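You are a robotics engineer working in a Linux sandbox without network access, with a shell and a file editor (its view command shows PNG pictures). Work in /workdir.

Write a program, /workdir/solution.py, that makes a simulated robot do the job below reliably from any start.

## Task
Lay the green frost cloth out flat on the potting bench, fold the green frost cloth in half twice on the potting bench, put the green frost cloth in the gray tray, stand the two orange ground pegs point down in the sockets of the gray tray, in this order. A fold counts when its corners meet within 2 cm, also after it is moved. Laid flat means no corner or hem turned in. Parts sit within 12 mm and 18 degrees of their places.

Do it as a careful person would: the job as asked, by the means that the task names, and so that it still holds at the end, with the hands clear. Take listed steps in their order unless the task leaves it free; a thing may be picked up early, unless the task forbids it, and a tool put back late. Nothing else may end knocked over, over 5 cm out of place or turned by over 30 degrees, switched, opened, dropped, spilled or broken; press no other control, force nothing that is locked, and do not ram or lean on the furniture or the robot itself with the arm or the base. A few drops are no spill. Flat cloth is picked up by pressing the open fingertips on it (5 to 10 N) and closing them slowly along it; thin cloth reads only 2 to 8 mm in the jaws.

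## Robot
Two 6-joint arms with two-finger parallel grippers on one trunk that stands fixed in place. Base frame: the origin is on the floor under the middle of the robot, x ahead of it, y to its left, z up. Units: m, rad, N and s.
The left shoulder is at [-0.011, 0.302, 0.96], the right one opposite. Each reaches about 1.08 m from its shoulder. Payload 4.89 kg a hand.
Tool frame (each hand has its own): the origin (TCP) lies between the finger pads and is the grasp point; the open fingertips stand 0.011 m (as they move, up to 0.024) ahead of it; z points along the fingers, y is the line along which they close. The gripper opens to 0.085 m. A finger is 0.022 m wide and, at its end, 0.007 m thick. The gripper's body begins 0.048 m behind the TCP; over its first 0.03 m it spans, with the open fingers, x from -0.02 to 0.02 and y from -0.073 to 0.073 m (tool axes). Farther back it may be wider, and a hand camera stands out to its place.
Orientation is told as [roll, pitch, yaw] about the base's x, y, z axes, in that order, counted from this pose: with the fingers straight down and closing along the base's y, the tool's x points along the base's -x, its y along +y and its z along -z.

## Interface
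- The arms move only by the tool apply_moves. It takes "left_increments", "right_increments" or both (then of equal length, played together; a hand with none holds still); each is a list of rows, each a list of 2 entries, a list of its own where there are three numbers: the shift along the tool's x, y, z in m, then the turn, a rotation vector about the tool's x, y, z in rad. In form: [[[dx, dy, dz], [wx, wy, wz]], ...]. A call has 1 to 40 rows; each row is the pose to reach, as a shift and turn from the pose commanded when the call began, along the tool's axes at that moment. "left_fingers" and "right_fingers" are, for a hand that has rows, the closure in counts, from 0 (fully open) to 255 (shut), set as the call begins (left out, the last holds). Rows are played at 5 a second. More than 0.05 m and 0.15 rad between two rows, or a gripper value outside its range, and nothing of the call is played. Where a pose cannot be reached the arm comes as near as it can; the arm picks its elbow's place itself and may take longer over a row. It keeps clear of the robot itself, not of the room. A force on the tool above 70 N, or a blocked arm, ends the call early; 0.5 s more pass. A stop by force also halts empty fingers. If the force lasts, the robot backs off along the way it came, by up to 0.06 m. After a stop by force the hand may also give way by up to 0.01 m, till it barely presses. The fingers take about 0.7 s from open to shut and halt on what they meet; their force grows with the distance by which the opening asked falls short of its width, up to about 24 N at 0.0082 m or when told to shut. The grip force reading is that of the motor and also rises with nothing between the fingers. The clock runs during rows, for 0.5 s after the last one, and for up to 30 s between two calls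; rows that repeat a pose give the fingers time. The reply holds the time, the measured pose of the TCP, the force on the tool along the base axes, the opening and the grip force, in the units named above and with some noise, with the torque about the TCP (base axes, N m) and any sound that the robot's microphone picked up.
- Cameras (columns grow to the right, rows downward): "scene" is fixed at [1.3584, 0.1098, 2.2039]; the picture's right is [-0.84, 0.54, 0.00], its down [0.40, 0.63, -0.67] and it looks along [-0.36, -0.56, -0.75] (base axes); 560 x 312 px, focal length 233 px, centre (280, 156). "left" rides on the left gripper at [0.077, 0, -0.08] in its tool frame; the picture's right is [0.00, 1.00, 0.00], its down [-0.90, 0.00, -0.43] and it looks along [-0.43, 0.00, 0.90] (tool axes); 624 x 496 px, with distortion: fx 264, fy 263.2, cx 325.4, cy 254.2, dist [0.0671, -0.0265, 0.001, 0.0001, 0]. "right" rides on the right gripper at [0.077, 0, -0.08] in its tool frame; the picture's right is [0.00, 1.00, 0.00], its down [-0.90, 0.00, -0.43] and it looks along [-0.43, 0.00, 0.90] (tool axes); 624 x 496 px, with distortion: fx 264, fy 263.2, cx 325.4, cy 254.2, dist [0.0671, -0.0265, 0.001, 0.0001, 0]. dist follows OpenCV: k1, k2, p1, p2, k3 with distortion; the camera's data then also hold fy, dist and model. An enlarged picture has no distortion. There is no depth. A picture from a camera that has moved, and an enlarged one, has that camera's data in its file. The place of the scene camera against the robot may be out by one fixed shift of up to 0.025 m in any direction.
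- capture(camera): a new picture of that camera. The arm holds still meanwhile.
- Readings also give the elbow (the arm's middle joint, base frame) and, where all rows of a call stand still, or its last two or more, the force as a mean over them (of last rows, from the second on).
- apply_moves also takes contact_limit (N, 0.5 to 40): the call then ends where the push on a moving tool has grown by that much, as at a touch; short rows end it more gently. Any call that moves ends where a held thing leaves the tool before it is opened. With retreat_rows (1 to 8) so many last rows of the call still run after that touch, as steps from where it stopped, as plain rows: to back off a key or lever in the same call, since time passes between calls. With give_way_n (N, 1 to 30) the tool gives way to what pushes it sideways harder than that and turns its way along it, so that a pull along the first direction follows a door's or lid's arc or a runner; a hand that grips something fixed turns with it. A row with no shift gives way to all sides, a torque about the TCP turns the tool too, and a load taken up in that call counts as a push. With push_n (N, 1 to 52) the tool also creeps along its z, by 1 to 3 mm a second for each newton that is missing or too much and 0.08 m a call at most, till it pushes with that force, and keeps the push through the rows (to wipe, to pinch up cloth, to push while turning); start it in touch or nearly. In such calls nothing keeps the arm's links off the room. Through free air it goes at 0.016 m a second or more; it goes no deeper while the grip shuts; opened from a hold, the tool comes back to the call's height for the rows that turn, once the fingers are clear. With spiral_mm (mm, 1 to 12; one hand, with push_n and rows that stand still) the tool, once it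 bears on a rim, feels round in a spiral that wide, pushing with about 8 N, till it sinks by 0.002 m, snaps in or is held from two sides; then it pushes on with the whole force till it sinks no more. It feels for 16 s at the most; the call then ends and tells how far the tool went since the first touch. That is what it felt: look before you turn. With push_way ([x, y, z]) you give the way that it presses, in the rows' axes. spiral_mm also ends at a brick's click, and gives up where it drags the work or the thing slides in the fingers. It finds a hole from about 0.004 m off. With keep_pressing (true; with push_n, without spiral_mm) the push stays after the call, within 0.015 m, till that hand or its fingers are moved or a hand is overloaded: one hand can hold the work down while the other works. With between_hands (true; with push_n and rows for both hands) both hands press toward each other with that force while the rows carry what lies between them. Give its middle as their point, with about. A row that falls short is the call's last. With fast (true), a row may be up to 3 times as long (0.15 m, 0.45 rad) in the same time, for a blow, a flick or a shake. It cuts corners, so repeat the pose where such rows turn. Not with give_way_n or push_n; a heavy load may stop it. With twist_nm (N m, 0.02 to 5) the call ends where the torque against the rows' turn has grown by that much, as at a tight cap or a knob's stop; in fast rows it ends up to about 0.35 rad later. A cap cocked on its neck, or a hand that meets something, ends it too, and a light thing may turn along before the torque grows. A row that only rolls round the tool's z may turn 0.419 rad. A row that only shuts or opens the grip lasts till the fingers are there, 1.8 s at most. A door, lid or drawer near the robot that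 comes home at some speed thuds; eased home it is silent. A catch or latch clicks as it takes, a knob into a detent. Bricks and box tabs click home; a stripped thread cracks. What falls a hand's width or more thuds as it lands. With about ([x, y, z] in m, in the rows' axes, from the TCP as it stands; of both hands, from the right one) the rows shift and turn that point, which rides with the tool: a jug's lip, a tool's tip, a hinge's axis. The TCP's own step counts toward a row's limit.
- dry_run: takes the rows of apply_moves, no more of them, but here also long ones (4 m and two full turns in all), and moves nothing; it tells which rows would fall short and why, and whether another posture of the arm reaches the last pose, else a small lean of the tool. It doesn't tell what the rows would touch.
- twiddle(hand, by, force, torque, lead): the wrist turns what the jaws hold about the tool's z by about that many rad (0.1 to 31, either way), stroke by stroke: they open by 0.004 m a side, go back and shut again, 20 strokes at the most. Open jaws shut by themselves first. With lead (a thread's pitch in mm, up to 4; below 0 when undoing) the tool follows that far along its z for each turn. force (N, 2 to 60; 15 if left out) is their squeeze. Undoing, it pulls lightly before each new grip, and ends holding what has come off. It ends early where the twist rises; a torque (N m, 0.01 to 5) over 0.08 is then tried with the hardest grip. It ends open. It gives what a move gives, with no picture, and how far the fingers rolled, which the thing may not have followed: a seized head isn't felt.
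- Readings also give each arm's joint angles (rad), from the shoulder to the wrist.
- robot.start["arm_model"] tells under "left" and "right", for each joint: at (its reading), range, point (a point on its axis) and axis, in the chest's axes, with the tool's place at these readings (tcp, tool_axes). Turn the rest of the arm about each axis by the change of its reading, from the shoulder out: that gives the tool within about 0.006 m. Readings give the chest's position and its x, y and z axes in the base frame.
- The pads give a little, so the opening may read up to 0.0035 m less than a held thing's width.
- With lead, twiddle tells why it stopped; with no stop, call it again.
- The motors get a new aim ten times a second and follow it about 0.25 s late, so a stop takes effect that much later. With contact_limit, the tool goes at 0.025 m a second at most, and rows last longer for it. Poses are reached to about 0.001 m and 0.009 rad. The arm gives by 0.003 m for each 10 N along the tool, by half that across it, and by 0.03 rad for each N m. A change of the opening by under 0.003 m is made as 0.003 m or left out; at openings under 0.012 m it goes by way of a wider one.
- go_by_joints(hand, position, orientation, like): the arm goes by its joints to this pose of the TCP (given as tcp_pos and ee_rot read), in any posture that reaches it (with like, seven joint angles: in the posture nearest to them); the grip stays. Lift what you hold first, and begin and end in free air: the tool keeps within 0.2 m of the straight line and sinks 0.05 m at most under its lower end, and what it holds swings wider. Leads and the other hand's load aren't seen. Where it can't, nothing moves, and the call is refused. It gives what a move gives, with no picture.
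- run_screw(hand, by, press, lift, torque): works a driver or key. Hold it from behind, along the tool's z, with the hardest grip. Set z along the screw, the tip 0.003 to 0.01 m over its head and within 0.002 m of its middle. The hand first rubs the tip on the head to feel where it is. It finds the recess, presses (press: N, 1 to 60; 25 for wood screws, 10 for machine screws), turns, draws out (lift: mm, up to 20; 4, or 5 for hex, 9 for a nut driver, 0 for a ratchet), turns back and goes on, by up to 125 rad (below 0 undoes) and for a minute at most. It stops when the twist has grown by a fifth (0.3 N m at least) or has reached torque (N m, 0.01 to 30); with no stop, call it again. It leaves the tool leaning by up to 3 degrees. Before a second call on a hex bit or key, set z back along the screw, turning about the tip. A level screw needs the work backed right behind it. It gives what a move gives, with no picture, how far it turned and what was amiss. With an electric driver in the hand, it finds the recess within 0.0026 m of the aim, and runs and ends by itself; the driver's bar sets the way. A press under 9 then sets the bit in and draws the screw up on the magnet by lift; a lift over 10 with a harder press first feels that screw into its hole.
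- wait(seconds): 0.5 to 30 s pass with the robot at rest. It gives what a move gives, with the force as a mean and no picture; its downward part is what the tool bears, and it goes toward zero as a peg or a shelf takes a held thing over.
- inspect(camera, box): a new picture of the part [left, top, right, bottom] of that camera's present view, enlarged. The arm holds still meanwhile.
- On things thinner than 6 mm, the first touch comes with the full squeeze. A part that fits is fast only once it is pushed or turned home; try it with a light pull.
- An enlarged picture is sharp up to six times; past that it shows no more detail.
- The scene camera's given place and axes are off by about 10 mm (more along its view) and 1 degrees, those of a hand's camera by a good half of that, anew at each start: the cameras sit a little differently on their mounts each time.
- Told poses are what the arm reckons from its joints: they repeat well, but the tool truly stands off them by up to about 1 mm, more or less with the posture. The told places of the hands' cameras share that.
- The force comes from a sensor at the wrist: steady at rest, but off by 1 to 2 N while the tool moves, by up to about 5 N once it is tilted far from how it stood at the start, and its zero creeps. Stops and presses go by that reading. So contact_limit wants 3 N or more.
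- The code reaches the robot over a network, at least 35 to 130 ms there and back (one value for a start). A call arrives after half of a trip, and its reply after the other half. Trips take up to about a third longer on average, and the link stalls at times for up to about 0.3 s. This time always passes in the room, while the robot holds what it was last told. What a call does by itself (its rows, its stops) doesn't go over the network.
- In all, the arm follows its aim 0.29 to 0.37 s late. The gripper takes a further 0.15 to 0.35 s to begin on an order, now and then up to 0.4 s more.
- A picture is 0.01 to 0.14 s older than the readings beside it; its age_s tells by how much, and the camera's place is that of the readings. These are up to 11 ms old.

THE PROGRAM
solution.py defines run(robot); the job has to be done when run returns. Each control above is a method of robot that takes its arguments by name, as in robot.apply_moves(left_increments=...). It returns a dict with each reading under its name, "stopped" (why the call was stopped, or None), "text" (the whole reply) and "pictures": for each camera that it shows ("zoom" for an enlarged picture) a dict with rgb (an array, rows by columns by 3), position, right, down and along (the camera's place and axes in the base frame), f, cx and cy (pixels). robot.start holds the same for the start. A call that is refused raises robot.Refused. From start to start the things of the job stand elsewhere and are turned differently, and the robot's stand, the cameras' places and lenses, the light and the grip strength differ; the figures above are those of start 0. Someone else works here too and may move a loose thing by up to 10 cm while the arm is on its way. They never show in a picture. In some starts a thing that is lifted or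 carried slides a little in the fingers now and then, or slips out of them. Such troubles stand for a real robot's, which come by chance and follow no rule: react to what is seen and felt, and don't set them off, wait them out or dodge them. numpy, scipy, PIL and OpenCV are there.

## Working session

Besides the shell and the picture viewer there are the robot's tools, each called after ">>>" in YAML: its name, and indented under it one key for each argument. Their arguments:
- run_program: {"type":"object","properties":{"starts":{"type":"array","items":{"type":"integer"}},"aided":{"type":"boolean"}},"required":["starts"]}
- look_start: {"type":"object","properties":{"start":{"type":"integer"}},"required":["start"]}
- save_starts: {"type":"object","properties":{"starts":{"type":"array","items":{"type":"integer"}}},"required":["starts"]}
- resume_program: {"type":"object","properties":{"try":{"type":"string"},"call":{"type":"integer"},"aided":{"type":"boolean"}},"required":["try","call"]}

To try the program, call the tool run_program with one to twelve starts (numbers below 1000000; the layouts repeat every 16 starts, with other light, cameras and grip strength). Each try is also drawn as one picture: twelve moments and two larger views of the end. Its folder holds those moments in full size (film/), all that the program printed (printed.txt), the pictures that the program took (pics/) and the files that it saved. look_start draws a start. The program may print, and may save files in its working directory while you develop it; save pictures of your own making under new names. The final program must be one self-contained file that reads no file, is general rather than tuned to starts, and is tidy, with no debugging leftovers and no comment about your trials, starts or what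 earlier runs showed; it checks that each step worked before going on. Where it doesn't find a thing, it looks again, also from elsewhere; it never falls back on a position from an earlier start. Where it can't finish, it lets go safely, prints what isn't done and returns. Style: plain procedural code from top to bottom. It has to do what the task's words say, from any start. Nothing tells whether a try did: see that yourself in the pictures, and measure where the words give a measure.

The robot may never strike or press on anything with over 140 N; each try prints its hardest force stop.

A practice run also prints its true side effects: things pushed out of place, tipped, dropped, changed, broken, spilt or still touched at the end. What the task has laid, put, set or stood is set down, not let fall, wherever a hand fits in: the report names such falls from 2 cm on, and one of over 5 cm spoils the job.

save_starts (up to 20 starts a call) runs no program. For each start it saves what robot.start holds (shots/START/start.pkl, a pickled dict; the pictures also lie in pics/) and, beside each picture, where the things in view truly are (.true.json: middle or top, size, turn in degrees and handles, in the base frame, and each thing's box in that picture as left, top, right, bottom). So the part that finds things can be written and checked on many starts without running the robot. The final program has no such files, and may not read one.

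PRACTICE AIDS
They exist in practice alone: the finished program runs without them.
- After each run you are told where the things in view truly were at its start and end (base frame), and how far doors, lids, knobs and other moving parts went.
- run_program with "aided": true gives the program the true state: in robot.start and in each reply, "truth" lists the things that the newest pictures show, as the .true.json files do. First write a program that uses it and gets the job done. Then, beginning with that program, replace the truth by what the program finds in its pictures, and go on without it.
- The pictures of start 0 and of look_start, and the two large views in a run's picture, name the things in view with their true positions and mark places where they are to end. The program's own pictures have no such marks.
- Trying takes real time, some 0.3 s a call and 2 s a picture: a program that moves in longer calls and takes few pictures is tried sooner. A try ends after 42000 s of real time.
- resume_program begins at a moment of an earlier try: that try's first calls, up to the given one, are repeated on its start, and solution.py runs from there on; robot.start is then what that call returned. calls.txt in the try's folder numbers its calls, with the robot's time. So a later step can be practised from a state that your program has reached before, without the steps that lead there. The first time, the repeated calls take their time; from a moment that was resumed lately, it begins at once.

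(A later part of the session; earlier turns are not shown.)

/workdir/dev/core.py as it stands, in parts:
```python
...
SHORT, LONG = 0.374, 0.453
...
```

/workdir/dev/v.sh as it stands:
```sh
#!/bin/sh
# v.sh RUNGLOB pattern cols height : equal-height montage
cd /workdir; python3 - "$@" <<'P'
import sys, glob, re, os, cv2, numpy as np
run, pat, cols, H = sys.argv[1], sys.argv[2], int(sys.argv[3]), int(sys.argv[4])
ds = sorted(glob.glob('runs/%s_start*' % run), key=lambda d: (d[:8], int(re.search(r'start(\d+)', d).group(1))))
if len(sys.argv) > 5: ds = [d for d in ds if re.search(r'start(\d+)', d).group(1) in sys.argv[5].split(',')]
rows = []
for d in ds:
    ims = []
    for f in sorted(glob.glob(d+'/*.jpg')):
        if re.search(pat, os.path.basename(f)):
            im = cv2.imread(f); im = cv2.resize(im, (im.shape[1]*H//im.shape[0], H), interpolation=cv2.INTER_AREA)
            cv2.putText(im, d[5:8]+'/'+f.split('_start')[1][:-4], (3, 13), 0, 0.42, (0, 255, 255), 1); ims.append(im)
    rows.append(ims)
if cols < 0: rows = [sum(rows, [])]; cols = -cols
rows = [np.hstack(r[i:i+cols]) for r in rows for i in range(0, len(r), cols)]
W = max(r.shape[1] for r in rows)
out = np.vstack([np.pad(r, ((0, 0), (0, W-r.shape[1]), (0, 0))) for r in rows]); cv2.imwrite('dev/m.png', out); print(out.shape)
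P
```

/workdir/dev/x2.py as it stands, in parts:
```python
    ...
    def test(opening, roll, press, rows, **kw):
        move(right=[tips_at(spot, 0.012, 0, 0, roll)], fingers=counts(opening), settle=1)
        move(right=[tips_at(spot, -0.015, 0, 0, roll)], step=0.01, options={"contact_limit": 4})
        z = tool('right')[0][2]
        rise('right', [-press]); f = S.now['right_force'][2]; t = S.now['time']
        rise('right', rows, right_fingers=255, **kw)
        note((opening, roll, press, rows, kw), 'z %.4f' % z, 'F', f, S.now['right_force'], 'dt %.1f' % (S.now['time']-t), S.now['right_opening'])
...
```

>>> run_program:
  starts: [0,1,2,3,5,7,8,9,10,11,14,15]
  aided: true

```text
start 0: the program ran to its end; ended at 454 s after 234 calls; force stops 0; side effects: none; picture: runs/059_start0/film.png
truly, at the start (base frame, m): green frost cloth middle [0.709, -0.462, 0.825], its own corners [[0.666, -0.348, 0.801], [0.603, -0.456, 0.816], [0.807, -0.57, 0.801], [0.782, -0.418, 0.804]], 20% lying open; potting bench top [1.11, 0.11, 0.8], turned -90.0 degrees; gray tray top [0.864, -0.05, 0.817], turned -90.0 degrees; orange ground peg middle [0.637, 0.018, 0.82], turned 180.0 degrees; orange ground peg middle [0.637, -0.118, 0.82], turned 0.0 degrees
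truly, at the end (base frame, m): green frost cloth middle [0.834, -0.467, 0.816], its own corners [[0.827, -0.53, 0.807], [0.818, -0.658, 0.824], [0.789, -0.289, 0.817], [0.839, -0.26, 0.801]], 24% lying open; gray tray top [0.865, -0.05, 0.817], turned -90.0 degrees; orange ground peg middle [0.707, 0.01, 0.865], turned 90.0 degrees; orange ground peg middle [0.707, -0.11, 0.865], turned 90.0 degrees; frost kit board middle [0.812, -0.05, 0.806], turned -90.0 degrees; gray tray middle [0.851, -0.05, 0.838], turned -90.0 degrees; small spray bottle trigger middle [0.93, -0.864, 0.98], turned to -0.0 degrees (shut 0.0, open 20.0); small spray bottle middle [0.92, -0.835, 0.912], turned 110.0 degrees; ball of twine middle [0.972, 0.19, 0.835], turned -89.0 degrees
truly, parts that move: small spray bottle trigger turns from 0 (shut) to 20 (open) degrees: -0 at the start, -0 to -0 on the way, -0 at the end

start 1: the program ran to its end; ended at 486 s after 252 calls; force stops 0; side effects: none; picture: runs/059_start1/film.png
truly, at the start (base frame, m): green frost cloth middle [0.34, -0.665, 0.82], its own corners [[0.395, -0.575, 0.801], [0.279, -0.554, 0.814], [0.28, -0.793, 0.806], [0.451, -0.769, 0.801]], 28% lying open; potting bench top [1.04, -0.459, 0.8], turned -135.0 degrees; gray tray top [0.752, -0.399, 0.817], turned -135.0 degrees; orange ground peg middle [0.64, -0.19, 0.82], turned 135.0 degrees; orange ground peg middle [0.544, -0.286, 0.82], turned -45.0 degrees
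truly, at the end (base frame, m): green frost cloth middle [0.397, -0.701, 0.809], its own corners [[0.486, -0.535, 0.801], [0.418, -0.469, 0.801], [0.431, -0.708, 0.803], [0.382, -0.777, 0.812]], 37% lying open; potting bench top [1.04, -0.459, 0.8], turned -135.0 degrees; gray tray top [0.752, -0.398, 0.817], turned -135.0 degrees; orange ground peg middle [0.682, -0.244, 0.865], turned 45.0 degrees; orange ground peg middle [0.598, -0.329, 0.865], turned 45.0 degrees; small spray bottle trigger middle [0.224, -1.021, 0.98], turned to -0.0 degrees (shut 0.0, open 20.0); frost kit board middle [0.716, -0.362, 0.806], turned -135.0 degrees; gray tray middle [0.742, -0.389, 0.838], turned -135.0 degrees; small spray bottle middle [0.237, -0.993, 0.912], turned 65.0 degrees; potting scoop middle [0.938, -0.187, 0.821], turned -143.0 degrees; ball of twine middle [0.981, -0.308, 0.835], turned -136.0 degrees
truly, parts that move: small spray bottle trigger turns from 0 (shut) to 20 (open) degrees: -0 at the start, -0 to -0 on the way, -0 at the end

start 2: the program ran to its end; ended at 426 s after 239 calls; force stops 0; side effects: none; picture: runs/059_start2/film.png
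truly, at the start (base frame, m): green frost cloth middle [0.59, -0.19, 0.827], its own corners [[0.567, -0.079, 0.801], [0.491, -0.189, 0.806], [0.673, -0.289, 0.801], [0.718, -0.173, 0.801]], 21% lying open; potting bench top [1.01, 0.41, 0.8], turned -90.0 degrees; gray tray top [0.764, 0.25, 0.817], turned -90.0 degrees; orange ground peg middle [0.537, 0.318, 0.82], turned 180.0 degrees; orange ground peg middle [0.537, 0.182, 0.82], turned 0.0 degrees; frost kit board middle [0.712, 0.25, 0.806], turned -90.0 degrees; gray tray middle [0.751, 0.25, 0.838], turned -90.0 degrees
truly, at the end (base frame, m): green frost cloth middle [0.744, -0.146, 0.801], its own corners [[0.926, -0.366, 0.817], [0.558, -0.371, 0.801], [0.562, 0.082, 0.801], [0.92, 0.066, 0.815]], 100% lying open; gray tray top [0.769, 0.253, 0.817], turned -90.0 degrees; orange ground peg middle [0.611, 0.315, 0.865], turned 107.0 degrees; orange ground peg middle [0.611, 0.194, 0.865], turned 90.0 degrees; frost kit board middle [0.712, 0.25, 0.806], turned -90.0 degrees; gray tray middle [0.755, 0.253, 0.838], turned -90.0 degrees; small spray bottle trigger middle [0.83, -0.564, 0.98], turned to -0.0 degrees (shut 0.0, open 20.0); small spray bottle middle [0.82, -0.535, 0.912], turned 110.0 degrees
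truly, parts that move: small spray bottle trigger turns from 0 (shut) to 20 (open) degrees: -0 at the start, -0 to -0 on the way, -0 at the end

start 3: the program ran to its end; ended at 411 s after 218 calls; force stops 0; side effects: none; picture: runs/059_start3/film.png
truly, at the start (base frame, m): green frost cloth middle [0.739, -0.207, 0.825], its own corners [[0.725, -0.098, 0.801], [0.624, -0.178, 0.813], [0.799, -0.301, 0.801], [0.792, -0.153, 0.851]], 21% lying open; potting bench top [1.06, 0.36, 0.8], turned -90.0 degrees; gray tray top [0.814, 0.2, 0.817], turned -90.0 degrees; orange ground peg middle [0.587, 0.268, 0.82], turned 180.0 degrees; orange ground peg middle [0.587, 0.132, 0.82], turned 0.0 degrees; frost kit board middle [0.762, 0.2, 0.806], turned -90.0 degrees; gray tray middle [0.801, 0.2, 0.838], turned -90.0 degrees; small spray bottle middle [0.87, -0.585, 0.912], turned 110.0 degrees
truly, at the end (base frame, m): green frost cloth middle [0.786, -0.221, 0.801], its own corners [[0.59, -0.008, 0.801], [0.958, 0.01, 0.801], [0.981, -0.434, 0.809], [0.615, -0.457, 0.808]], 100% lying open; gray tray top [0.815, 0.201, 0.817], turned -90.0 degrees; orange ground peg middle [0.658, 0.262, 0.865], turned 90.0 degrees; orange ground peg middle [0.657, 0.142, 0.865], turned 91.0 degrees; frost kit board middle [0.762, 0.2, 0.806], turned -90.0 degrees; gray tray middle [0.802, 0.201, 0.838], turned -90.0 degrees; small spray bottle trigger middle [0.879, -0.614, 0.98], turned to -0.0 degrees (shut 0.0, open 20.0); small spray bottle middle [0.87, -0.584, 0.912], turned 108.0 degrees; ball of twine middle [0.922, 0.435, 0.835], turned -99.0 degrees
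truly, parts that move: small spray bottle trigger turns from 0 (shut) to 20 (open) degrees: -0 at the start, -0 to -0 on the way, -0 at the end

start 5: the program ran to its end; ended at 421 s after 227 calls; force stops 0; side effects: none; picture: runs/059_start5/film.png
truly, at the start (base frame, m): green frost cloth middle [0.781, -0.205, 0.826], its own corners [[0.776, -0.092, 0.801], [0.669, -0.17, 0.813], [0.824, -0.338, 0.801], [0.79, -0.154, 0.869]], 18% lying open; potting bench top [1.16, 0.36, 0.8], turned -90.0 degrees; gray tray top [0.914, 0.2, 0.817], turned -90.0 degrees; orange ground peg middle [0.687, 0.268, 0.82], turned 180.0 degrees; orange ground peg middle [0.687, 0.132, 0.82], turned 0.0 degrees; frost kit board middle [0.862, 0.2, 0.806], turned -90.0 degrees
truly, at the end (base frame, m): green frost cloth middle [0.921, -0.145, 0.805], its own corners [[0.754, -0.317, 0.801], [0.796, 0.032, 0.815], [1.003, 0.035, 0.804], [1.013, -0.32, 0.804]], 53% lying open; gray tray top [0.913, 0.201, 0.817], turned -90.0 degrees; orange ground peg middle [0.755, 0.261, 0.865], turned 90.0 degrees; orange ground peg middle [0.755, 0.142, 0.865], turned 90.0 degrees; frost kit board middle [0.862, 0.2, 0.806], turned -90.0 degrees; gray tray middle [0.9, 0.201, 0.838], turned -90.0 degrees; small spray bottle trigger middle [0.98, -0.614, 0.98], turned to -0.0 degrees (shut 0.0, open 20.0); small spray bottle middle [0.97, -0.585, 0.912], turned 110.0 degrees
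truly, parts that move: small spray bottle trigger turns from 0 (shut) to 20 (open) degrees: -0 at the start, -0 to -0 on the way, -0 at the end

start 7: the program ran to its end; ended at 597 s after 335 calls; force stops 0; side effects: none; picture: runs/059_start7/film.png
truly, at the start (base frame, m): green frost cloth middle [0.577, -0.203, 0.823], its own corners [[0.554, -0.091, 0.801], [0.471, -0.19, 0.806], [0.66, -0.313, 0.801], [0.695, -0.164, 0.801]], 23% lying open; gray tray top [0.714, 0.2, 0.817], turned -90.0 degrees; orange ground peg middle [0.487, 0.268, 0.82], turned 180.0 degrees; orange ground peg middle [0.487, 0.132, 0.82], turned 0.0 degrees; frost kit board middle [0.662, 0.2, 0.806], turned -90.0 degrees; gray tray middle [0.701, 0.2, 0.838], turned -90.0 degrees; small spray bottle middle [0.77, -0.585, 0.912], turned 110.0 degrees
truly, at the end (base frame, m): green frost cloth middle [0.761, 0.17, 0.835], its own corners [[0.617, 0.114, 0.83], [0.614, 0.119, 0.824], [0.731, 0.058, 0.834], [0.736, 0.05, 0.84]], 30% lying open; gray tray top [0.716, 0.2, 0.817], turned -90.0 degrees; orange ground peg middle [0.521, 0.233, 0.82], turned -178.0 degrees; orange ground peg middle [0.487, 0.132, 0.82], turned 0.0 degrees; frost kit board middle [0.662, 0.2, 0.806], turned -90.0 degrees; gray tray middle [0.703, 0.2, 0.838], turned -90.0 degrees; potting scoop middle [0.705, 0.497, 0.821], turned -79.0 degrees; small spray bottle trigger middle [0.78, -0.614, 0.98], turned to -0.0 degrees (shut 0.0, open 20.0); ball of twine middle [0.827, 0.441, 0.835], turned -105.0 degrees; small spray bottle middle [0.77, -0.585, 0.912], turned 110.0 degrees
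truly, parts that move: small spray bottle trigger turns from 0 (shut) to 20 (open) degrees: -0 at the start, -0 to -0 on the way, -0 at the end

start 8: the program ran to its end; ended at 436 s after 258 calls; force stops 0; side effects: none; picture: runs/059_start8/film.png
truly, at the start (base frame, m): green frost cloth middle [0.63, -0.073, 0.824], its own corners [[0.604, 0.037, 0.801], [0.529, -0.065, 0.811], [0.716, -0.177, 0.801], [0.753, -0.036, 0.801]], 22% lying open; potting bench top [0.96, 0.46, 0.8], turned -90.0 degrees; gray tray top [0.714, 0.3, 0.817], turned -90.0 degrees; orange ground peg middle [0.487, 0.368, 0.82], turned 180.0 degrees; orange ground peg middle [0.487, 0.232, 0.82], turned 0.0 degrees; frost kit board middle [0.662, 0.3, 0.806], turned -90.0 degrees; gray tray middle [0.701, 0.3, 0.838], turned -90.0 degrees
truly, at the end (base frame, m): green frost cloth middle [0.698, -0.089, 0.805], its own corners [[0.746, 0.065, 0.817], [0.551, 0.124, 0.801], [0.549, -0.317, 0.801], [0.799, -0.28, 0.812]], 69% lying open; gray tray top [0.713, 0.301, 0.817], turned -90.0 degrees; orange ground peg middle [0.555, 0.363, 0.865], turned 137.0 degrees; orange ground peg middle [0.555, 0.243, 0.865], turned 113.0 degrees; frost kit board middle [0.662, 0.3, 0.806], turned -90.0 degrees; gray tray middle [0.7, 0.301, 0.838], turned -90.0 degrees; small spray bottle trigger middle [0.78, -0.514, 0.98], turned to -0.0 degrees (shut 0.0, open 20.0); small spray bottle middle [0.77, -0.485, 0.912], turned 110.0 degrees; ball of twine middle [0.821, 0.528, 0.835], turned -81.0 degrees
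truly, parts that move: small spray bottle trigger turns from 0 (shut) to 20 (open) degrees: -0 at the start, -0 to -0 on the way, -0 at the end

start 9: the program ran to its end; ended at 450 s after 233 calls; force stops 1, the hardest at 70 N; side effects: none; picture: runs/059_start9/film.png
truly, at the start (base frame, m): green frost cloth middle [0.403, -0.529, 0.823], its own corners [[0.45, -0.435, 0.801], [0.331, -0.432, 0.813], [0.396, -0.646, 0.805], [0.426, -0.566, 0.842]], 21% lying open; gray tray top [0.823, -0.328, 0.817], turned -135.0 degrees; orange ground peg middle [0.711, -0.119, 0.82], turned 135.0 degrees; orange ground peg middle [0.615, -0.216, 0.82], turned -45.0 degrees; small spray bottle middle [0.308, -0.923, 0.912], turned 65.0 degrees
truly, at the end (base frame, m): green frost cloth middle [0.489, -0.528, 0.804], its own corners [[0.35, -0.705, 0.815], [0.31, -0.612, 0.801], [0.62, -0.37, 0.801], [0.621, -0.423, 0.804]], 40% lying open; potting bench top [1.11, -0.389, 0.8], turned -135.0 degrees; gray tray top [0.826, -0.328, 0.817], turned -136.0 degrees; orange ground peg middle [0.759, -0.174, 0.865], turned 45.0 degrees; orange ground peg middle [0.673, -0.257, 0.865], turned 45.0 degrees; small spray bottle trigger middle [0.295, -0.95, 0.98], turned to -0.0 degrees (shut 0.0, open 20.0); frost kit board middle [0.786, -0.291, 0.806], turned -135.0 degrees; gray tray middle [0.817, -0.319, 0.838], turned -136.0 degrees; small spray bottle middle [0.308, -0.923, 0.912], turned 65.0 degrees; potting scoop middle [1.019, -0.108, 0.821], turned -138.0 degrees; ball of twine middle [1.058, -0.23, 0.835], turned -112.0 degrees
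truly, parts that move: small spray bottle trigger turns from 0 (shut) to 20 (open) degrees: -0 at the start, -0 to -0 on the way, -0 at the end

start 10: the program ran to its end; ended at 571 s after 316 calls; force stops 0; side effects: none; picture: runs/059_start10/film.png
truly, at the start (base frame, m): green frost cloth middle [0.573, -0.053, 0.821], its own corners [[0.549, 0.065, 0.801], [0.452, -0.025, 0.818], [0.618, -0.193, 0.809], [0.622, -0.045, 0.819]], 26% lying open; potting bench top [0.96, 0.51, 0.8], turned -90.0 degrees; gray tray top [0.714, 0.35, 0.817], turned -90.0 degrees; orange ground peg middle [0.487, 0.418, 0.82], turned 180.0 degrees; orange ground peg middle [0.487, 0.282, 0.82], turned 0.0 degrees; frost kit board middle [0.662, 0.35, 0.806], turned -90.0 degrees; gray tray middle [0.701, 0.35, 0.838], turned -90.0 degrees; small spray bottle trigger middle [0.78, -0.464, 0.98], turned to -0.0 degrees (shut 0.0, open 20.0); small spray bottle middle [0.77, -0.435, 0.912], turned 110.0 degrees
truly, at the end (base frame, m): green frost cloth middle [0.758, 0.284, 0.834], its own corners [[0.677, 0.121, 0.801], [0.797, 0.175, 0.818], [0.639, 0.298, 0.846], [0.764, 0.404, 0.818]], 24% lying open; gray tray top [0.716, 0.356, 0.817], turned -89.0 degrees; orange ground peg middle [0.557, 0.413, 0.865], turned 142.0 degrees; orange ground peg middle [0.559, 0.292, 0.865], turned 119.0 degrees; frost kit board middle [0.662, 0.35, 0.806], turned -90.0 degrees; gray tray middle [0.702, 0.355, 0.838], turned -89.0 degrees; small spray bottle trigger middle [0.78, -0.464, 0.98], turned to -0.0 degrees (shut 0.0, open 20.0); small spray bottle middle [0.77, -0.435, 0.912], turned 110.0 degrees
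truly, parts that move: small spray bottle trigger turns from 0 (shut) to 20 (open) degrees: -0 at the start, -0 to -0 on the way, -0 at the end

start 11: the program ran to its end; ended at 421 s after 214 calls; force stops 0; side effects: none; picture: runs/059_start11/film.png
truly, at the start (base frame, m): green frost cloth middle [0.374, -0.087, 0.828], its own corners [[0.309, 0.017, 0.801], [0.263, -0.108, 0.814], [0.476, -0.192, 0.801], [0.367, -0.023, 0.859]], 17% lying open; potting bench top [0.76, 0.46, 0.8], turned -90.0 degrees; gray tray top [0.514, 0.3, 0.817], turned -90.0 degrees; orange ground peg middle [0.287, 0.368, 0.82], turned 180.0 degrees; orange ground peg middle [0.287, 0.232, 0.82], turned 0.0 degrees; pouch top middle [0.819, 0.343, 0.927]; gray tray middle [0.501, 0.3, 0.838], turned -90.0 degrees; small spray bottle middle [0.57, -0.485, 0.912], turned 110.0 degrees; mycorrhizae pouch middle [0.759, 0.378, 0.854], turned -121.0 degrees; frost kit board middle [0.462, 0.3, 0.806], turned -90.0 degrees; ball of twine middle [0.612, 0.514, 0.835], turned -90.0 degrees; potting scoop middle [0.5, 0.57, 0.821], turned -80.0 degrees
truly, at the end (base frame, m): green frost cloth middle [0.479, -0.098, 0.803], its own corners [[0.304, -0.316, 0.806], [0.574, -0.297, 0.818], [0.616, 0.111, 0.816], [0.325, 0.126, 0.813]], 76% lying open; potting bench top [0.76, 0.46, 0.8], turned -90.0 degrees; gray tray top [0.514, 0.3, 0.817], turned -90.0 degrees; orange ground peg middle [0.287, 0.368, 0.82], turned 180.0 degrees; orange ground peg middle [0.287, 0.232, 0.82], turned 0.0 degrees; frost kit board middle [0.462, 0.3, 0.806], turned -90.0 degrees; small spray bottle trigger middle [0.58, -0.514, 0.98], turned to -0.0 degrees (shut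 0.0, open 20.0); gray tray middle [0.501, 0.3, 0.838], turned -90.0 degrees; potting scoop middle [0.5, 0.57, 0.821], turned -80.0 degrees; small spray bottle middle [0.57, -0.485, 0.912], turned 110.0 degrees; ball of twine middle [0.612, 0.514, 0.835], turned -90.0 degrees; plant label middle [0.628, 0.635, 0.801], turned -90.0 degrees
truly, parts that move: small spray bottle trigger turns from 0 (shut) to 20 (open) degrees: -0 at the start, -0 to -0 on the way, -0 at the end

start 14: the program ran to its end; ended at 413 s after 223 calls; force stops 0; side effects: none; picture: runs/059_start14/film.png
truly, at the start (base frame, m): green frost cloth middle [0.789, -0.185, 0.828], its own corners [[0.78, -0.066, 0.801], [0.687, -0.142, 0.816], [0.849, -0.288, 0.807], [0.803, -0.12, 0.839]], 16% lying open; potting bench top [1.11, 0.41, 0.8], turned -90.0 degrees; gray tray top [0.864, 0.25, 0.817], turned -90.0 degrees; orange ground peg middle [0.637, 0.318, 0.82], turned 180.0 degrees; orange ground peg middle [0.637, 0.182, 0.82], turned 0.0 degrees; frost kit board middle [0.812, 0.25, 0.806], turned -90.0 degrees; gray tray middle [0.851, 0.25, 0.838], turned -90.0 degrees
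truly, at the end (base frame, m): green frost cloth middle [0.885, 0.276, 0.833], its own corners [[0.792, 0.154, 0.849], [0.798, 0.195, 0.841], [0.755, 0.207, 0.818], [0.951, 0.325, 0.822]], 23% lying open; potting bench top [1.11, 0.41, 0.8], turned -90.0 degrees; gray tray top [0.869, 0.25, 0.817], turned -90.0 degrees; orange ground peg middle [0.712, 0.31, 0.865], turned 91.0 degrees; orange ground peg middle [0.711, 0.19, 0.865], turned 91.0 degrees; frost kit board middle [0.812, 0.25, 0.806], turned -90.0 degrees; gray tray middle [0.856, 0.25, 0.838], turned -90.0 degrees; small spray bottle trigger middle [0.93, -0.564, 0.98], turned to -0.0 degrees (shut 0.0, open 20.0); small spray bottle middle [0.92, -0.535, 0.912], turned 110.0 degrees; potting scoop middle [0.847, 0.55, 0.821], turned -94.0 degrees
truly, parts that move: small spray bottle trigger turns from 0 (shut) to 20 (open) degrees: -0 at the start, -0 to -0 on the way, -0 at the end

start 15: the program ran to its end; ended at 438 s after 238 calls; force stops 0; side effects: none; picture: runs/059_start15/film.png
truly, at the start (base frame, m): green frost cloth middle [0.499, -0.212, 0.826], its own corners [[0.478, -0.095, 0.801], [0.395, -0.194, 0.815], [0.569, -0.316, 0.801], [0.605, -0.175, 0.801]], 21% lying open; gray tray top [0.664, 0.25, 0.817], turned -90.0 degrees; orange ground peg middle [0.437, 0.318, 0.82], turned 180.0 degrees; orange ground peg middle [0.437, 0.182, 0.82], turned 0.0 degrees; gray tray middle [0.651, 0.25, 0.838], turned -90.0 degrees; frost kit board middle [0.612, 0.25, 0.806], turned -90.0 degrees; small spray bottle trigger middle [0.73, -0.564, 0.98], turned to -0.0 degrees (shut 0.0, open 20.0); small spray bottle middle [0.72, -0.535, 0.912],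 turned 110.0 degrees
truly, at the end (base frame, m): green frost cloth middle [0.647, -0.136, 0.802], its own corners [[0.498, 0.096, 0.803], [0.718, 0.044, 0.832], [0.705, -0.362, 0.81], [0.48, -0.354, 0.807]], 70% lying open; gray tray top [0.666, 0.25, 0.817], turned -90.0 degrees; orange ground peg middle [0.508, 0.312, 0.865], turned 142.0 degrees; orange ground peg middle [0.507, 0.191, 0.865], turned 114.0 degrees; frost kit board middle [0.612, 0.25, 0.806], turned -90.0 degrees; gray tray middle [0.652, 0.25, 0.838], turned -90.0 degrees; small spray bottle trigger middle [0.73, -0.564, 0.98], turned to -0.0 degrees (shut 0.0, open 20.0); small spray bottle middle [0.72, -0.535, 0.912], turned 110.0 degrees; potting scoop middle [0.652, 0.538, 0.821], turned -105.0 degrees
truly, parts that move: small spray bottle trigger turns from 0 (shut) to 20 (open) degrees: -0 at the start, -0 to -0 on the way, -0 at the end
```

```bash
cd /workdir; cat > dev/s.sh <<'E'
#!/bin/sh
# s.sh RUN starts... : one-line story per start
r=$1; shift; for s in "$@"; do echo "== $s"; grep -E "${P:-gather|span|STOP|slide|area|turn out|FLAT|F1|F2|tray|UNFIN|PEGS|SHORT|no stance|end K}" /workdir/runs/${r}_start$s/log.txt | sed -E 's/np.float64//g; s/array//g; s/ +/ /g; s/gather //; s/ \[[-0-9, ]*\] 0\./ 0./; s/STOP stopped in row [0-9]+ //; s/the held thing left.*/lost/; s/hems ([0-9]).*/h\1/; s/left/L/g; s/right/R/g; s/0\.00/./g; s/span (0\.[0-9]+).*/SPAN \1/; s/slide .*/slide/; s/turn out .*/plough/; s/, /,/g; s/ 0\.0[0-9]+ / /; s/area 0/A/; s/SHORT.*row [0-9]+: (.{25}).*/SHORT \1/' | cut -c1-${W:-110} | tr -d '\n' | sed -E 's/ ([0-9]+) ([A-Za-z(])/; \1 \2/g'; echo; done
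E
chmod +x dev/s.sh; dev/s.sh 059 0 1 2 3 5 7 8 9 10 11 14 15
```

```text
== 0
; 5 A.195 h0; 17 R .24 k2 60; 47 L .2 k0 33; 61 SPAN 0.499; 86 R .24 k1 27; 100 SPAN 0.275; 119 A.526 h1; 131 (R hand): lost; 131 R 0.0 k2 38; 143 R .24 k2 19; 155 L .24 k3 11; 163 SPAN 0.328; 192 R .2 k0 21; 209 SPAN 0.439; 232 A.158 h0; 244 R .31 k0 95; 275 (L hand): lost; 275 L 0.0 k2 42; 289 L .24 k2 24; 304 SPAN 0.362; 329 R .41 k1 14; 341 SPAN 0.371; 361 A.246 h0; 361 UNFINISHED slow; 454 PEGS OK; 454 end K [[-33,-479,7],[-41,-607,24],[-71,-239,17],[-21,-209,1]] max3; 399 max2 399
== 1
; 4 A.270 h0; 15 R .23 k3 24; 49 L .23 k1 26; 68 SPAN 0.566; 95 R 0.0 k2 25; 107 R .27 k2 7; 119 SPAN 0.346; 137 A.272 h0; 149 R .17 k2 10; 162 R .21 k2 19; 191 L 0.0 k0 32; 204 L .23 k0 25; 223 SPAN 0.492; 249 R .23 k3 27; 264 SPAN 0.398; 282 A.306 h1; 293 R .23 k2 60; 313 no stance L None; 337 no stance L None; 346 A.368 h0; 346 UNFINISHED slow; 486 PEGS OK; 486 end K [[-92,-285,0],[-187,-286,0],[-9,-447,2],[4,-530,11]] max3; 310 max2 310
== 2
; 4 A.206 h0; 15 R .29 k2 60; 45 L .19 k0 24; 60 SPAN 0.516; 84 R .24 k1 28; 96 SPAN 0.298; 114 A.720 h0; 125 R .19 k2 25; 137 L .29 k3 14; 144 SPAN 0.310; 171 R .19 k0 11; 184 SPAN 0.401; 202 A.763 h1; 208 slide; 212 A.786 h0; 223 R .24 k1 25; 235 L .24 k2 25; 242 SPAN 0.420; 261 A.988 h0; 273 plough; 279 A.988 h2; 291 plough; 296 A.988 h0; 306 R .24 k0 24; 318 L .29 k3 17; 326 SPAN 0.418; 344 A.987 h2; 344 UNFINISHED slow; 426 PEGS OK; 426 end K [[159,-619,17],[-209,-622,1],[-202,-169,1],[156,-187,15]] max3; 577 max2 577
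== 3
; 5 A.222 h0; 15 R .26 k2 75; 46 L .16 k0 23; 59 L .19 k0 5; 75 SPAN 0.496; 99 R .26 k1 24; 114 R .29 k3 24; 126 SPAN 0.393; 144 A.938 h0; 156 plough; 161 A.984 h0; 173 plough; 179 A.993 h0; 191 plough; 196 A.996 h0; 213 plough; 222 A.996 h0; 234 plough; 239 A.998 h0; 250 R .26 k2 24; 263 L .26 k1 3; 270 SPAN 0.407; 290 A.998 h0; 301 plough; 306 A.998 h2; 313 slide; 317 A.995 h2; 334 plough; 344 area 1.000 h2; 344 UNFINISHED slow; 411 PEGS OK; 411 end K [[-223,-207,1],[145,-191,1],[166,-635,9],[-200,-656,8]] max3; 579 max2 579
== 5
; 5 A.178 h0; 17 R .24 k2 62; 80 A.336 h0; 93 R .24 k3 31; 126 L .2 k1 24; 147 SPAN 0.571; 173 R .24 k0 24; 185 SPAN 0.329; 204 A.676 h2; 212 (R hand): lost; 215 R .24 k3 24; 228 L .16 k2 37; 241 L .28 k2 8; 250 SPAN 0.319; 279 R .2 k0 24; 296 SPAN 0.530; 322 R .24 k3 9; 332 SPAN 0.303; 352 A.529 h0; 352 UNFINISHED slow; 421 PEGS OK; 421 end K [[-160,-518,1],[-117,-169,15],[90,-167,4],[99,-522,4]] max3; 431 max2 431
== 7
; 5 A.223 h0; 16 R .2 k3 24; 50 L .29 k1 25; 68 SPAN 0.567; 94 R 0.0 k2 36; 107 R .24 k2 14; 120 SPAN 0.400; 138 A.755 h1; 145 slide; 148 A.750 h1; 159 R .33 k3 13; 172 L .15 k0 22; 185 L .2 k0 8; 192 SPAN 0.401; 211 A.774 h0; 223 R .2 k2 15; 236 L .24 k1 19; 244 SPAN 0.420; 263 A.998 h0; 279 plough; 287 area 1.004 h0; 299 plough; 304 area 1.006 h2; 311 slide; 315 area 1.002 h2; 327 plough; 332 area 1.002 h4; 332 FLAT; 344 R .24 k3 11; 357 L .2 k0 24; 364 SPAN 0.411; 386 F1 K [[-231,-196,20],[-232,-187,15],[-219,-632,1],[-216,-624,13]] d [ 10. 445. 15. 428.]; 386 box [[-0.232,-0.183],[-0.052,-0.177],[-0.038,-0.637],[-0.216,-0.631]] A.500; 405 R .59 k3 97; 416 F2 K [[-231,-196,20],[-232,-187,15],[-204,-294,8],[-213,-285,18]] max3; 111 max2 111; 416 box [[-0.232,-0.183],[-0.052,-0.177],[-0.038,-0.4],[-0.226,-0.396]] A.246;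 442 L .33 k1 1; 461 tray K [[-95,-86,30],[-97,-82,24],[19,-142,34],[24,-150,40]] max3; 140 max2 139; 597 UNFINISHED the pegs do not both stand in the sockets
== 8
; 5 A.209 h0; 18 R .19 k3 24; 52 L .28 k0 24; 68 SPAN 0.506; 94 R .15 k2 22; 106 R .19 k2 17; 118 SPAN 0.414; 136 A.562 h0; 143 slide; 147 A.561 h0; 158 R .25 k3 16; 170 L 0.0 k0 37; 182 L .25 k0 13; 190 SPAN 0.405; 208 A.796 h0; 220 R .15 k2 24; 232 R .19 k2 14; 245 L .28 k1 13; 252 SPAN 0.395; 270 A.826 h0; 283 R .25 k3 25; 295 L 0.0 k0 38; 308 L .25 k0 20; 315 SPAN 0.390; 333 A.694 h1; 333 UNFINISHED slow; 436 PEGS OK; 436 end K [[32,-237,17],[-162,-176,1],[-168,-617,1],[83,-582,12]] max3; 474 max2 474
== 9
; 4 A.211 h0; 17 R .22 k2 69; 49 L .19 k0 25; 65 SPAN 0.510; 94 R .22 k1 25; 108 SPAN 0.305; 127 A.415 h1; 140 R .19 k2 13; 153 L .22 k3 32; 162 SPAN 0.331; 193 R .15 k0 12; 208 R .22 k0 25; 225 SPAN 0.395; 243 A.493 h0; 254 (R hand): the force on the tool passed its limit at; 70 N (the readings are from after the; 255 R .22 k1 26; 268 L .19 k2 14; 276 SPAN 0.396; 295 A.550 h2; 308 R .15 k0 12; 322 R .19 k0 6; 335 L .15 k3 3; 350 L .22 k3 4; 359 SPAN 0.390; 378 A.388 h1; 378 UNFINISHED slow; 449 PEGS OK; 449 end K [[-68,-602,15],[-162,-564,1],[-113,-174,1],[-75,-211,4]] max3; 430 max2 430
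== 10
; 4 A.254 h0; 15 R .4 k0 34; 44 L .23 k2 24; 60 SPAN 0.469; 84 R .23 k3 50; 97 SPAN 0.352; 116 A.363 h0; 128 R .29 k0 27; 141 L .2 k3 24; 153 SPAN 0.401; 171 A.850 h1; 183 R .23 k1 25; 196 (L hand): lost; 196 L 0.0 k2 41; 208 L .2 k2 15; 217 SPAN 0.401; 235 A.736 h0; 241 slide; 245 A.736 h0; 256 R .16 k0 24; 269 R .2 k0 16; 281 L .2 k3 23; 289 SPAN 0.413; 307 A.996 h2; 326 plough; 337 A.995 h4; 337 FLAT; 348 R .23 k1 16; 360 L .16 k2 25; 373 L .2 k2 12; 380 SPAN 0.398; 401 F1 K [[-204,-605,1],[-202,-576,25],[-174,-176,45],[-157,-160,1]] d [ 38. 401. 50. 447.]; 401 box [[-0.176,-0.155],[-.7,-0.173],[-0.036,-0.62],[-0.2,-0.605]] A.432; 414 (R hand): lost; 418 R .29 k0 95; 436 R .52 k0 90; 447 F2 K [[-137,-280,8],[-157,-270,37],[-164,-171,17],[-158,-163,1]] max3; 119 max2 119; 447 box [[-0.178,-0.169],[-.3,-0.177],[-0.013,-0.354],[-0.179,-0.349]] A.189; 474 L .23 k2 21; 492 tray K [[-37,-229,1],[84,-175,18],[-74,-52,46],[51,54,18]] max3; 296 max2 296; 571 PEGS OK; 571 end K [[-37,-229,1],[84,-175,18],[-74,-52,46],[52,54,18]] max3; 297 max2 296
== 11
; 4 A.168 h0; 17 R .3 k2 51; 47 L .3 k0 37; 62 SPAN 0.495; 89 R .22 k1 19; 101 SPAN 0.292; 120 A.624 h1; 132 R .19 k2 26; 147 L .22 k3 18; 155 SPAN 0.324; 184 R .19 k0 24; 198 SPAN 0.403; 216 A.892 h1; 224 slide; 227 A.957 h0; 240 plough; 245 A.957 h0; 257 plough; 262 A.957 h2; 269 slide; 273 A.975 h2; 285 plough; 290 A.977 h2; 302 R .22 k1 22; 316 L .19 k2 25; 323 SPAN 0.401; 343 A.750 h1; 343 UNFINISHED slow; 421 UNFINISHED the pegs do not both stand in the sockets
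== 14
; 5 A.156 h0; 16 R .3 k3 34; 48 L .19 k1 24; 65 SPAN 0.485; 90 R 0.0 k2 40; 103 R .22 k2 15; 116 SPAN 0.408; 134 A.780 h2; 146 R .22 k3 24; 158 L .19 k0 5; 166 SPAN 0.406; 185 A.993 h2; 196 plough; 202 A.994 h4; 202 FLAT; 214 R 0.0 k2 38; 227 R .19 k2 14; 240 L .22 k1 11; 247 SPAN 0.397; 270 F1 K [[-212,-185,1],[-200,-201,27],[-103,-601,11],[-159,-614,1]] d [ 33. 413. 58. 432.]; 270 box [[-0.211,-0.185],[-0.042,-0.164],[-0.014,-0.62],[-0.177,-0.612]] A.454; 284 (R hand): lost; 289 R .7 k2 27; 300 F2 K [[-212,-185,1],[-194,-208,22],[-164,-179,4],[-141,-271,6]] max3; 112 max2 111; 300 box [[-0.212,-0.185],[-0.043,-0.164],[-0.03,-0.395],[-0.198,-0.404]] A.240; 329 L .33 k0 26; 349 tray K [[-78,-98,49],[-71,-56,41],[-114,-44,18],[83,73,22]] max3; 236 max2 234; 413 PEGS OK; 413 end K [[-73,-97,49],[-66,-56,41],[-109,-43,18],[88,73,22]] max3; 235 max2 233
== 15
; 5 A.211 h0; 18 R .19 k3 25; 79 L .22 k1 24; 98 SPAN 0.539; 126 (R hand): lost; 126 R 0.0 k2 36; 139 R .22 k2 24; 150 SPAN 0.393; 169 A.649 h1; 176 slide; 180 A.645 h0; 193 R .22 k3 13; 206 L .15 k0 4; 220 L .19 k0 21; 229 SPAN 0.431; 248 A.987 h0; 261 plough; 266 A.989 h0; 278 plough; 284 A.993 h2; 296 R .15 k2 14; 310 R .19 k2 7; 323 L .22 k1 9; 331 SPAN 0.395; 350 A.700 h2; 350 UNFINISHED slow; 438 PEGS OK; 438 end K [[-167,-154,3],[52,-208,32],[36,-614,10],[-189,-604,7]] max3; 503 max2 503
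```

```bash
cd /workdir
dev/v.sh 059 'ear' -10 170 2,3,7,10,11,14,15
```

```text
(680, 1700, 3)
```

View /workdir/dev/m.png

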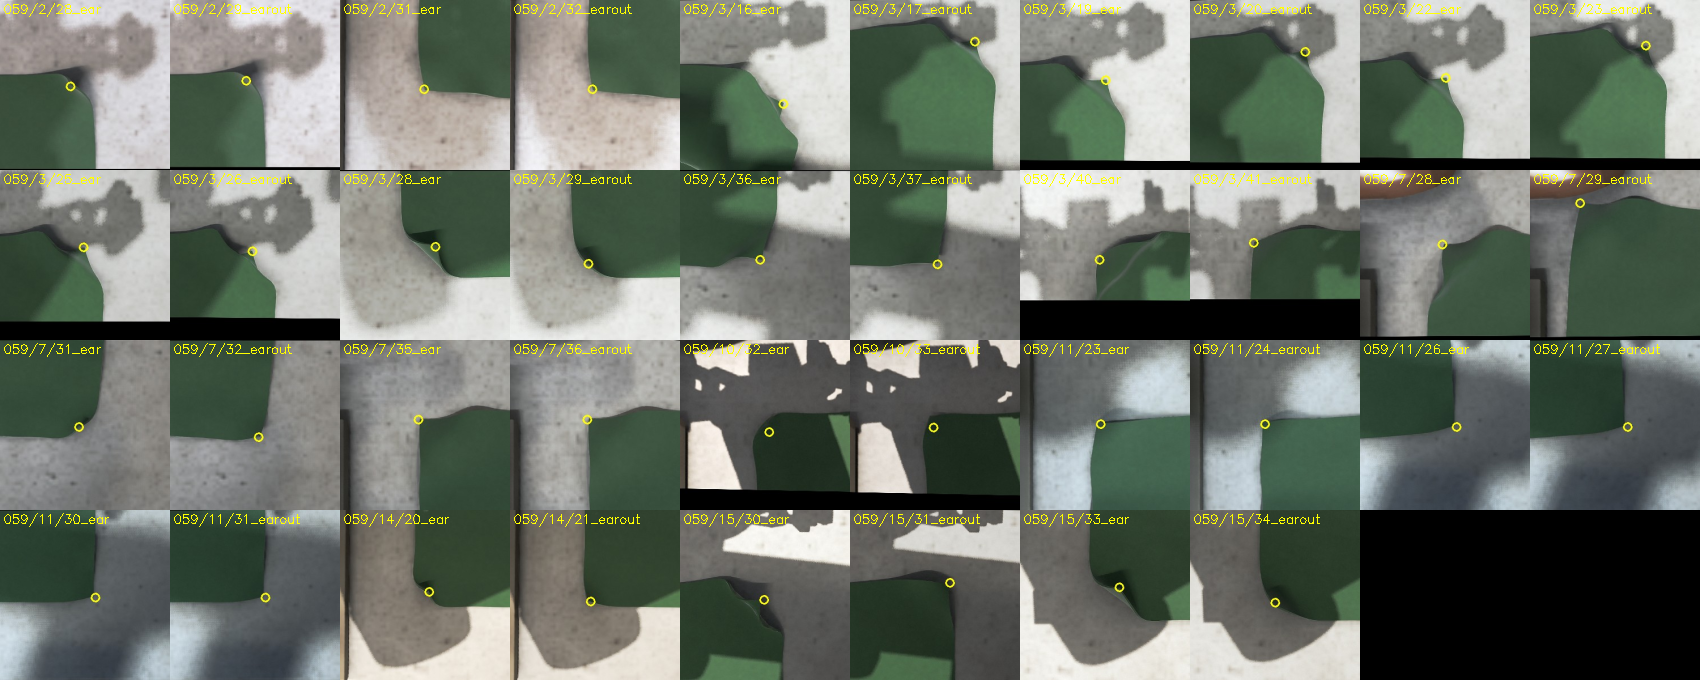

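```bash
cd /workdir; ls runs/059_start7/*.jpg | tail -22 | xargs -n1 basename | tr '\n' ' '; python3 - <<'E'
import cv2,glob,numpy as np
rows=[]
for s in (7,10,14):
    fs=sorted(glob.glob('/workdir/runs/059_start%d/*.jpg'%s))
    i=[k for k,f in enumerate(fs) if 'low' in f][-1]
    sel=[f for f in fs[i+1:] if any(t in f for t in ('c1','p2','tray'))]
    sel=[fs[i+1]]+sel
    ims=[cv2.imread(f) for f in sel]; rows.append(np.hstack([cv2.resize(m,(m.shape[1]*300//m.shape[0],300),interpolation=cv2.INTER_AREA) for m in ims]))
W=max(r.shape[1] for r in rows); cv2.imwrite('/workdir/dev/m.png',np.vstack([np.pad(r,((0,0),(0,W-r.shape[1]),(0,0))) for r in rows]))
E
grep -B3 -A2 "passed its" runs/059_start9/log.txt | cut -c1-150; for s in 7 10 14; do grep -E "low|look|^ *[0-9]+ \[" runs/059_start$s/log.txt | cut -c1-150; done
```

```text
46_over.jpg 47_c2.jpg 48_p2.jpg 49_tray.jpg 50_kit.jpg 51_peg.jpg 52_kit.jpg 53_peg.jpg 54_kit.jpg 55_peg.jpg 56_kit.jpg 57_peg.jpg 58_kit.jpg 59_peg.jpg 60_kit.jpg 61_peg.jpg 62_kit.jpg 63_peg.jpg 64_kit.jpg 65_peg.jpg 66_kit.jpg 67_peg.jpg   233 away open 0.49 [[-72,-584,89],[-157,-609,1],[-217,-191,5],[-63,-197,82]]
  243 over open 0.5 [[-54,-561,28],[-157,-609,1],[-217,-191,5],[-24,-187,1]]
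  243 area 0.493 hems 0 [([11, -611], 0.2), ([-218, -190], 0.8), ([-176, -620], -2.1)]
  254   STOP stopped in row 3 (right hand): the force on the tool passed its limit at 70 N (the readings are from after the
  255    gather right 0.04 [11, 11, 1] 0.0022 k1 26
  268    gather left 0.04 [7, 6, 7] 0.0019 k2 14
  374 low [-0.2355 -0.1851] [-0.2171 -0.632 ]
  374 look K [[-115,-199,121],[-230,-186,13],[-219,-632,1],[-112,-607,132]] d [158. 446. 171. 408.]
  377 [array([-0.213, -0.212,  0.012]), array([-0.198, -0.603,  0.012])]
  410 [-0.125 -0.244  0.03 ] 0.0059
  390 low [-0.1578 -0.1629] [-0.2012 -0.6052]
  390 look K [[-204,-605,1],[-113,-592,129],[-110,-191,130],[-156,-161,1]] d [158. 401. 140. 446.]
  392 [array([-0.142, -0.197,  0.013]), array([-0.178, -0.575,  0.013])]
  441 [-0.074 -0.234  0.03 ] 0.0052
  257 low [-0.2112 -0.1849] [-0.1777 -0.6112]
  257 look K [[-212,-185,1],[-113,-194,133],[-114,-590,132],[-159,-614,1]] d [166. 396. 141. 432.]
  260 [array([-0.189, -0.208,  0.012]), array([-0.16 , -0.585,  0.013])]
  294 [-0.103 -0.236  0.03 ] 0.007
```

View /workdir/dev/m.png

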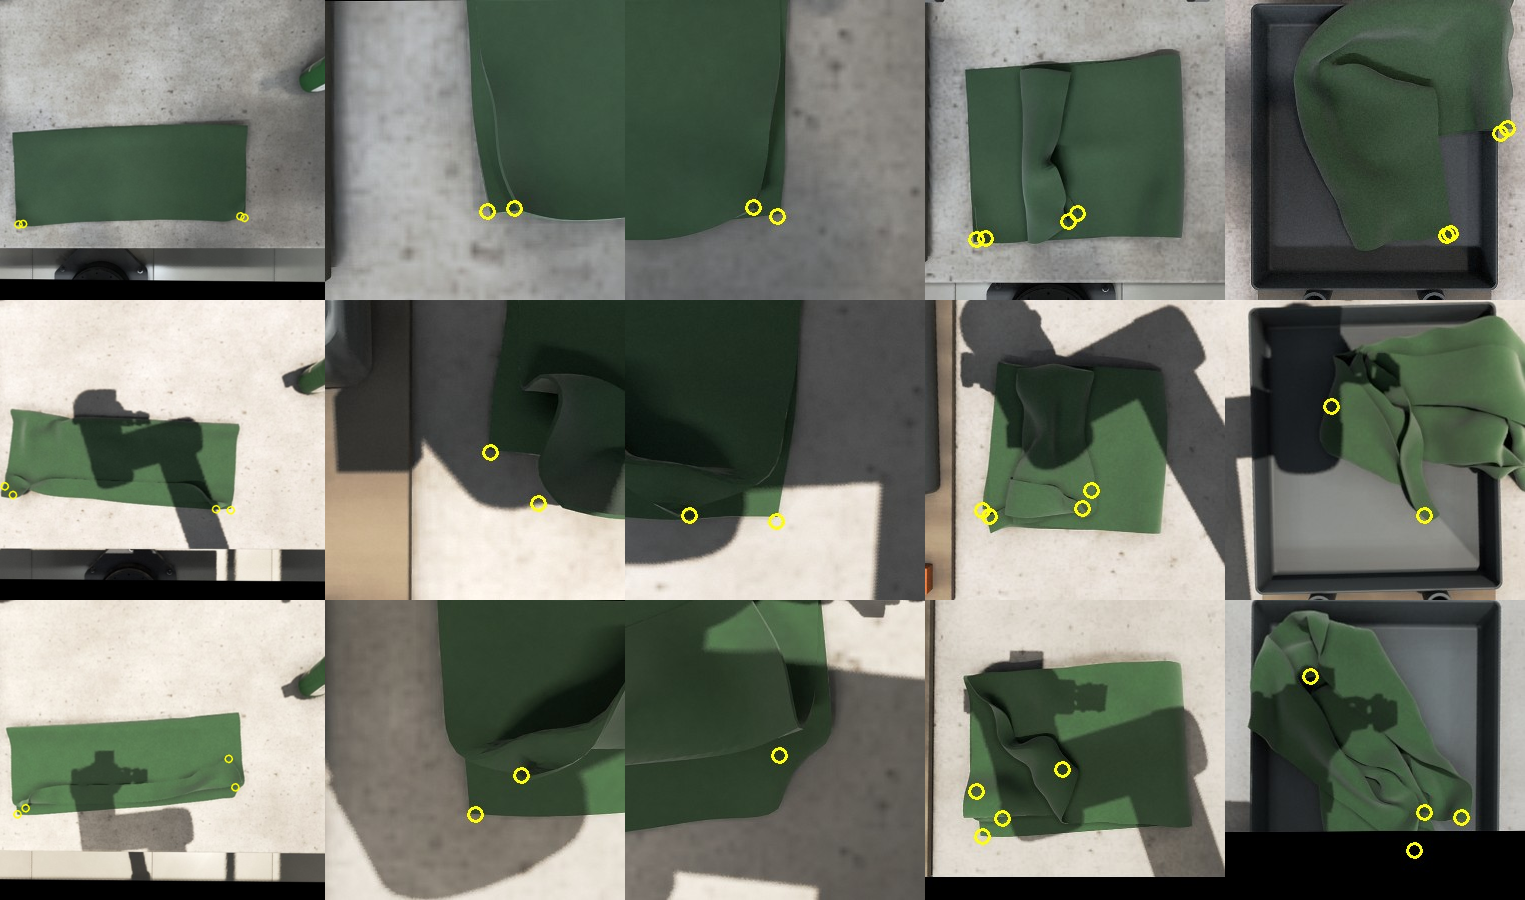

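```bash
cd /workdir
for s in 7 11; do echo == $s; awk '$1>340' runs/059_start$s/log.txt | grep -E "peg|heads|slant|ring|seated|SHORT|STOP" | cut -c1-170 | tail -22; done; for s in 1 2 9 10; do echo == $s; grep -E "peg|slant|ring|seated" runs/059_start$s/log.txt | cut -c1-100| sed -E 's/ +/ /g' | tr '\n' ';'; done; ls runs/059_start7/pics | tail -3; dev/v.sh 059 'kit|peg' -10 170 7,11
```

```text
== 7
  466 heads [np.float64(0.0), np.float64(0.0)]
  477 peg grip left (0.6, 0.0) [-0.2252  0.0679] [-0.003 -1.   ] level 0.0202 0.0
  482 heads [np.float64(0.0), np.float64(0.0)]
  492 peg grip left (0.6, 0.0) [-0.1916  0.033 ] [ 0.044 -0.999] level 0.0633 0.0
  496 heads [np.float64(0.0), np.float64(0.0)]
  506 peg grip left (0.6, 0.0) [-0.1917  0.033 ] [ 0.045 -0.999] level 0.0575 0.0
  511 heads [np.float64(0.0), np.float64(0.0)]
  521 peg grip left (0.6, 0.0) [-0.1916  0.0329] [ 0.044 -0.999] level 0.0575 0.0
  526 heads [np.float64(0.0), np.float64(0.0)]
  536 peg grip left (0.6, 0.0) [-0.1916  0.0329] [ 0.044 -0.999] level 0.0578 0.0
  541 heads [np.float64(0.0), np.float64(0.0)]
  551 peg grip left (0.6, 0.0) [-0.1916  0.0331] [ 0.043 -0.999] level 0.0580 0.0
  556 heads [np.float64(0.0), np.float64(0.0)]
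  566 peg grip left (0.6, 0.0) [-0.1918  0.0331] [ 0.044 -0.999] level 0.0570 0.0
  571 heads [np.float64(0.0), np.float64(0.0)]
  580 peg grip left (0.6, 0.0) [-0.1915  0.0329] [ 0.044 -0.999] level 0.0579 0.0
  586 heads [np.float64(0.0), np.float64(0.0)]
  596 peg grip left (0.6, 0.0) [-0.1916  0.0329] [ 0.043 -0.999] level 0.0572 0.0
  597 UNFINISHED the pegs do not both stand in the sockets
== 11
  352 heads [np.float64(0.0), np.float64(0.0)]
  360 heads [np.float64(0.0), np.float64(0.0)]
  368 heads [np.float64(0.0), np.float64(0.0)]
  376 heads [np.float64(0.0), np.float64(0.0)]
  384 heads [np.float64(0.0), np.float64(0.0)]
  393 heads [np.float64(0.0), np.float64(0.0)]
  401 heads [np.float64(0.0), np.float64(0.0)]
  409 heads [np.float64(0.0), np.float64(0.0)]
  417 heads [np.float64(0.0), np.float64(0.0)]
  421 UNFINISHED the pegs do not both stand in the sockets
== 1
 366 peg grip left (0.6, 0.0) [-0.226 0.0685] [ 0.002 -1. ] level 0.0142 0.0107; 373 slant 0.6 0.5500000000000003; 373 ring 0.0 [0.0024 0.0006]; 378 seated [-0.1541 0.0606 0.0166] 0.0107; 462 peg grip right (0.6, 0.0) [-0.224 -0.0683] [0.009 1. ] level 0.0129 0.0107; 470 slant 0.6 0.5100000000000002; 470 ring 0.0 [-0.0024 0.0012]; 475 seated [-0.1592 -0.0598 0.0157] 0.0107;== 2
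 363 peg grip left (0.6, 0.0) [-0.2261 0.0687] [-0.008 -1. ] level 0.0148 0.0257; 380 peg grip left (0.6, 0.0) [-0.234 0.1035] [ 0.3 -0.954] level 0.0151 0.0108; 387 slant 0.6 0.5500000000000003; 387 ring 0.3 [0.0024 0.0006]; 392 seated [-0.1561 0.0608 0.0173] 0.0108; 408 peg grip left (0.6, 0.0) [-0.2258 -0.0689] [0.004 1. ] level 0.0148 0.0108; 415 slant 0.6 0.6300000000000003; 415 ring 0.0 [0.0012 0.003 ]; 420 seated [-0.1557 -0.0581 0.0168] 0.0108;== 9
 398 peg grip left (0.6, 0.0) [-0.2265 0.0689] [ 0. -1.] level 0.0149 0.0107; 406 slant 0.6 0.5100000000000002; 406 ring 0.0 [0.0012 0.0012]; 411 seated [-0.156 0.0616 0.0181] 0.0107; 430 peg grip left (0.6, 0.0) [-0.2254 -0.0686] [0. 1.] level 0.0145 0.0107; 438 slant 0.6 0.5500000000000003; 438 ring 0.0 [0.0018 0.0036]; 443 seated [-0.1546 -0.0565 0.0169] 0.0107;== 10
 507 peg grip left (0.6, 0.0) [-0.2263 0.0685] [-0.003 -1. ] level 0.0243 0.0; 523 peg grip left (0.6, 0.0) [-0.2205 0.0386] [-0.007 -1. ] level 0.0141 0.0108; 529 slant 0.6 0.5200000000000002; 529 ring 0.9 [0.0006 0.0012]; 534 seated [-0.1561 0.0623 0.0167] 0.0108; 552 peg grip left (0.6, 0.0) [-0.2257 -0.0682] [0.001 1. ] level 0.0141 0.0108; 560 slant 0.6 0.5000000000000002; 560 ring 0.5 [-0.0006 0.0024]; 565 seated [-0.1539 -0.0573 0.0174] 0.0108;372_zoom.png
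375_zoom.json
375_zoom.png
(680, 1700, 3)
```

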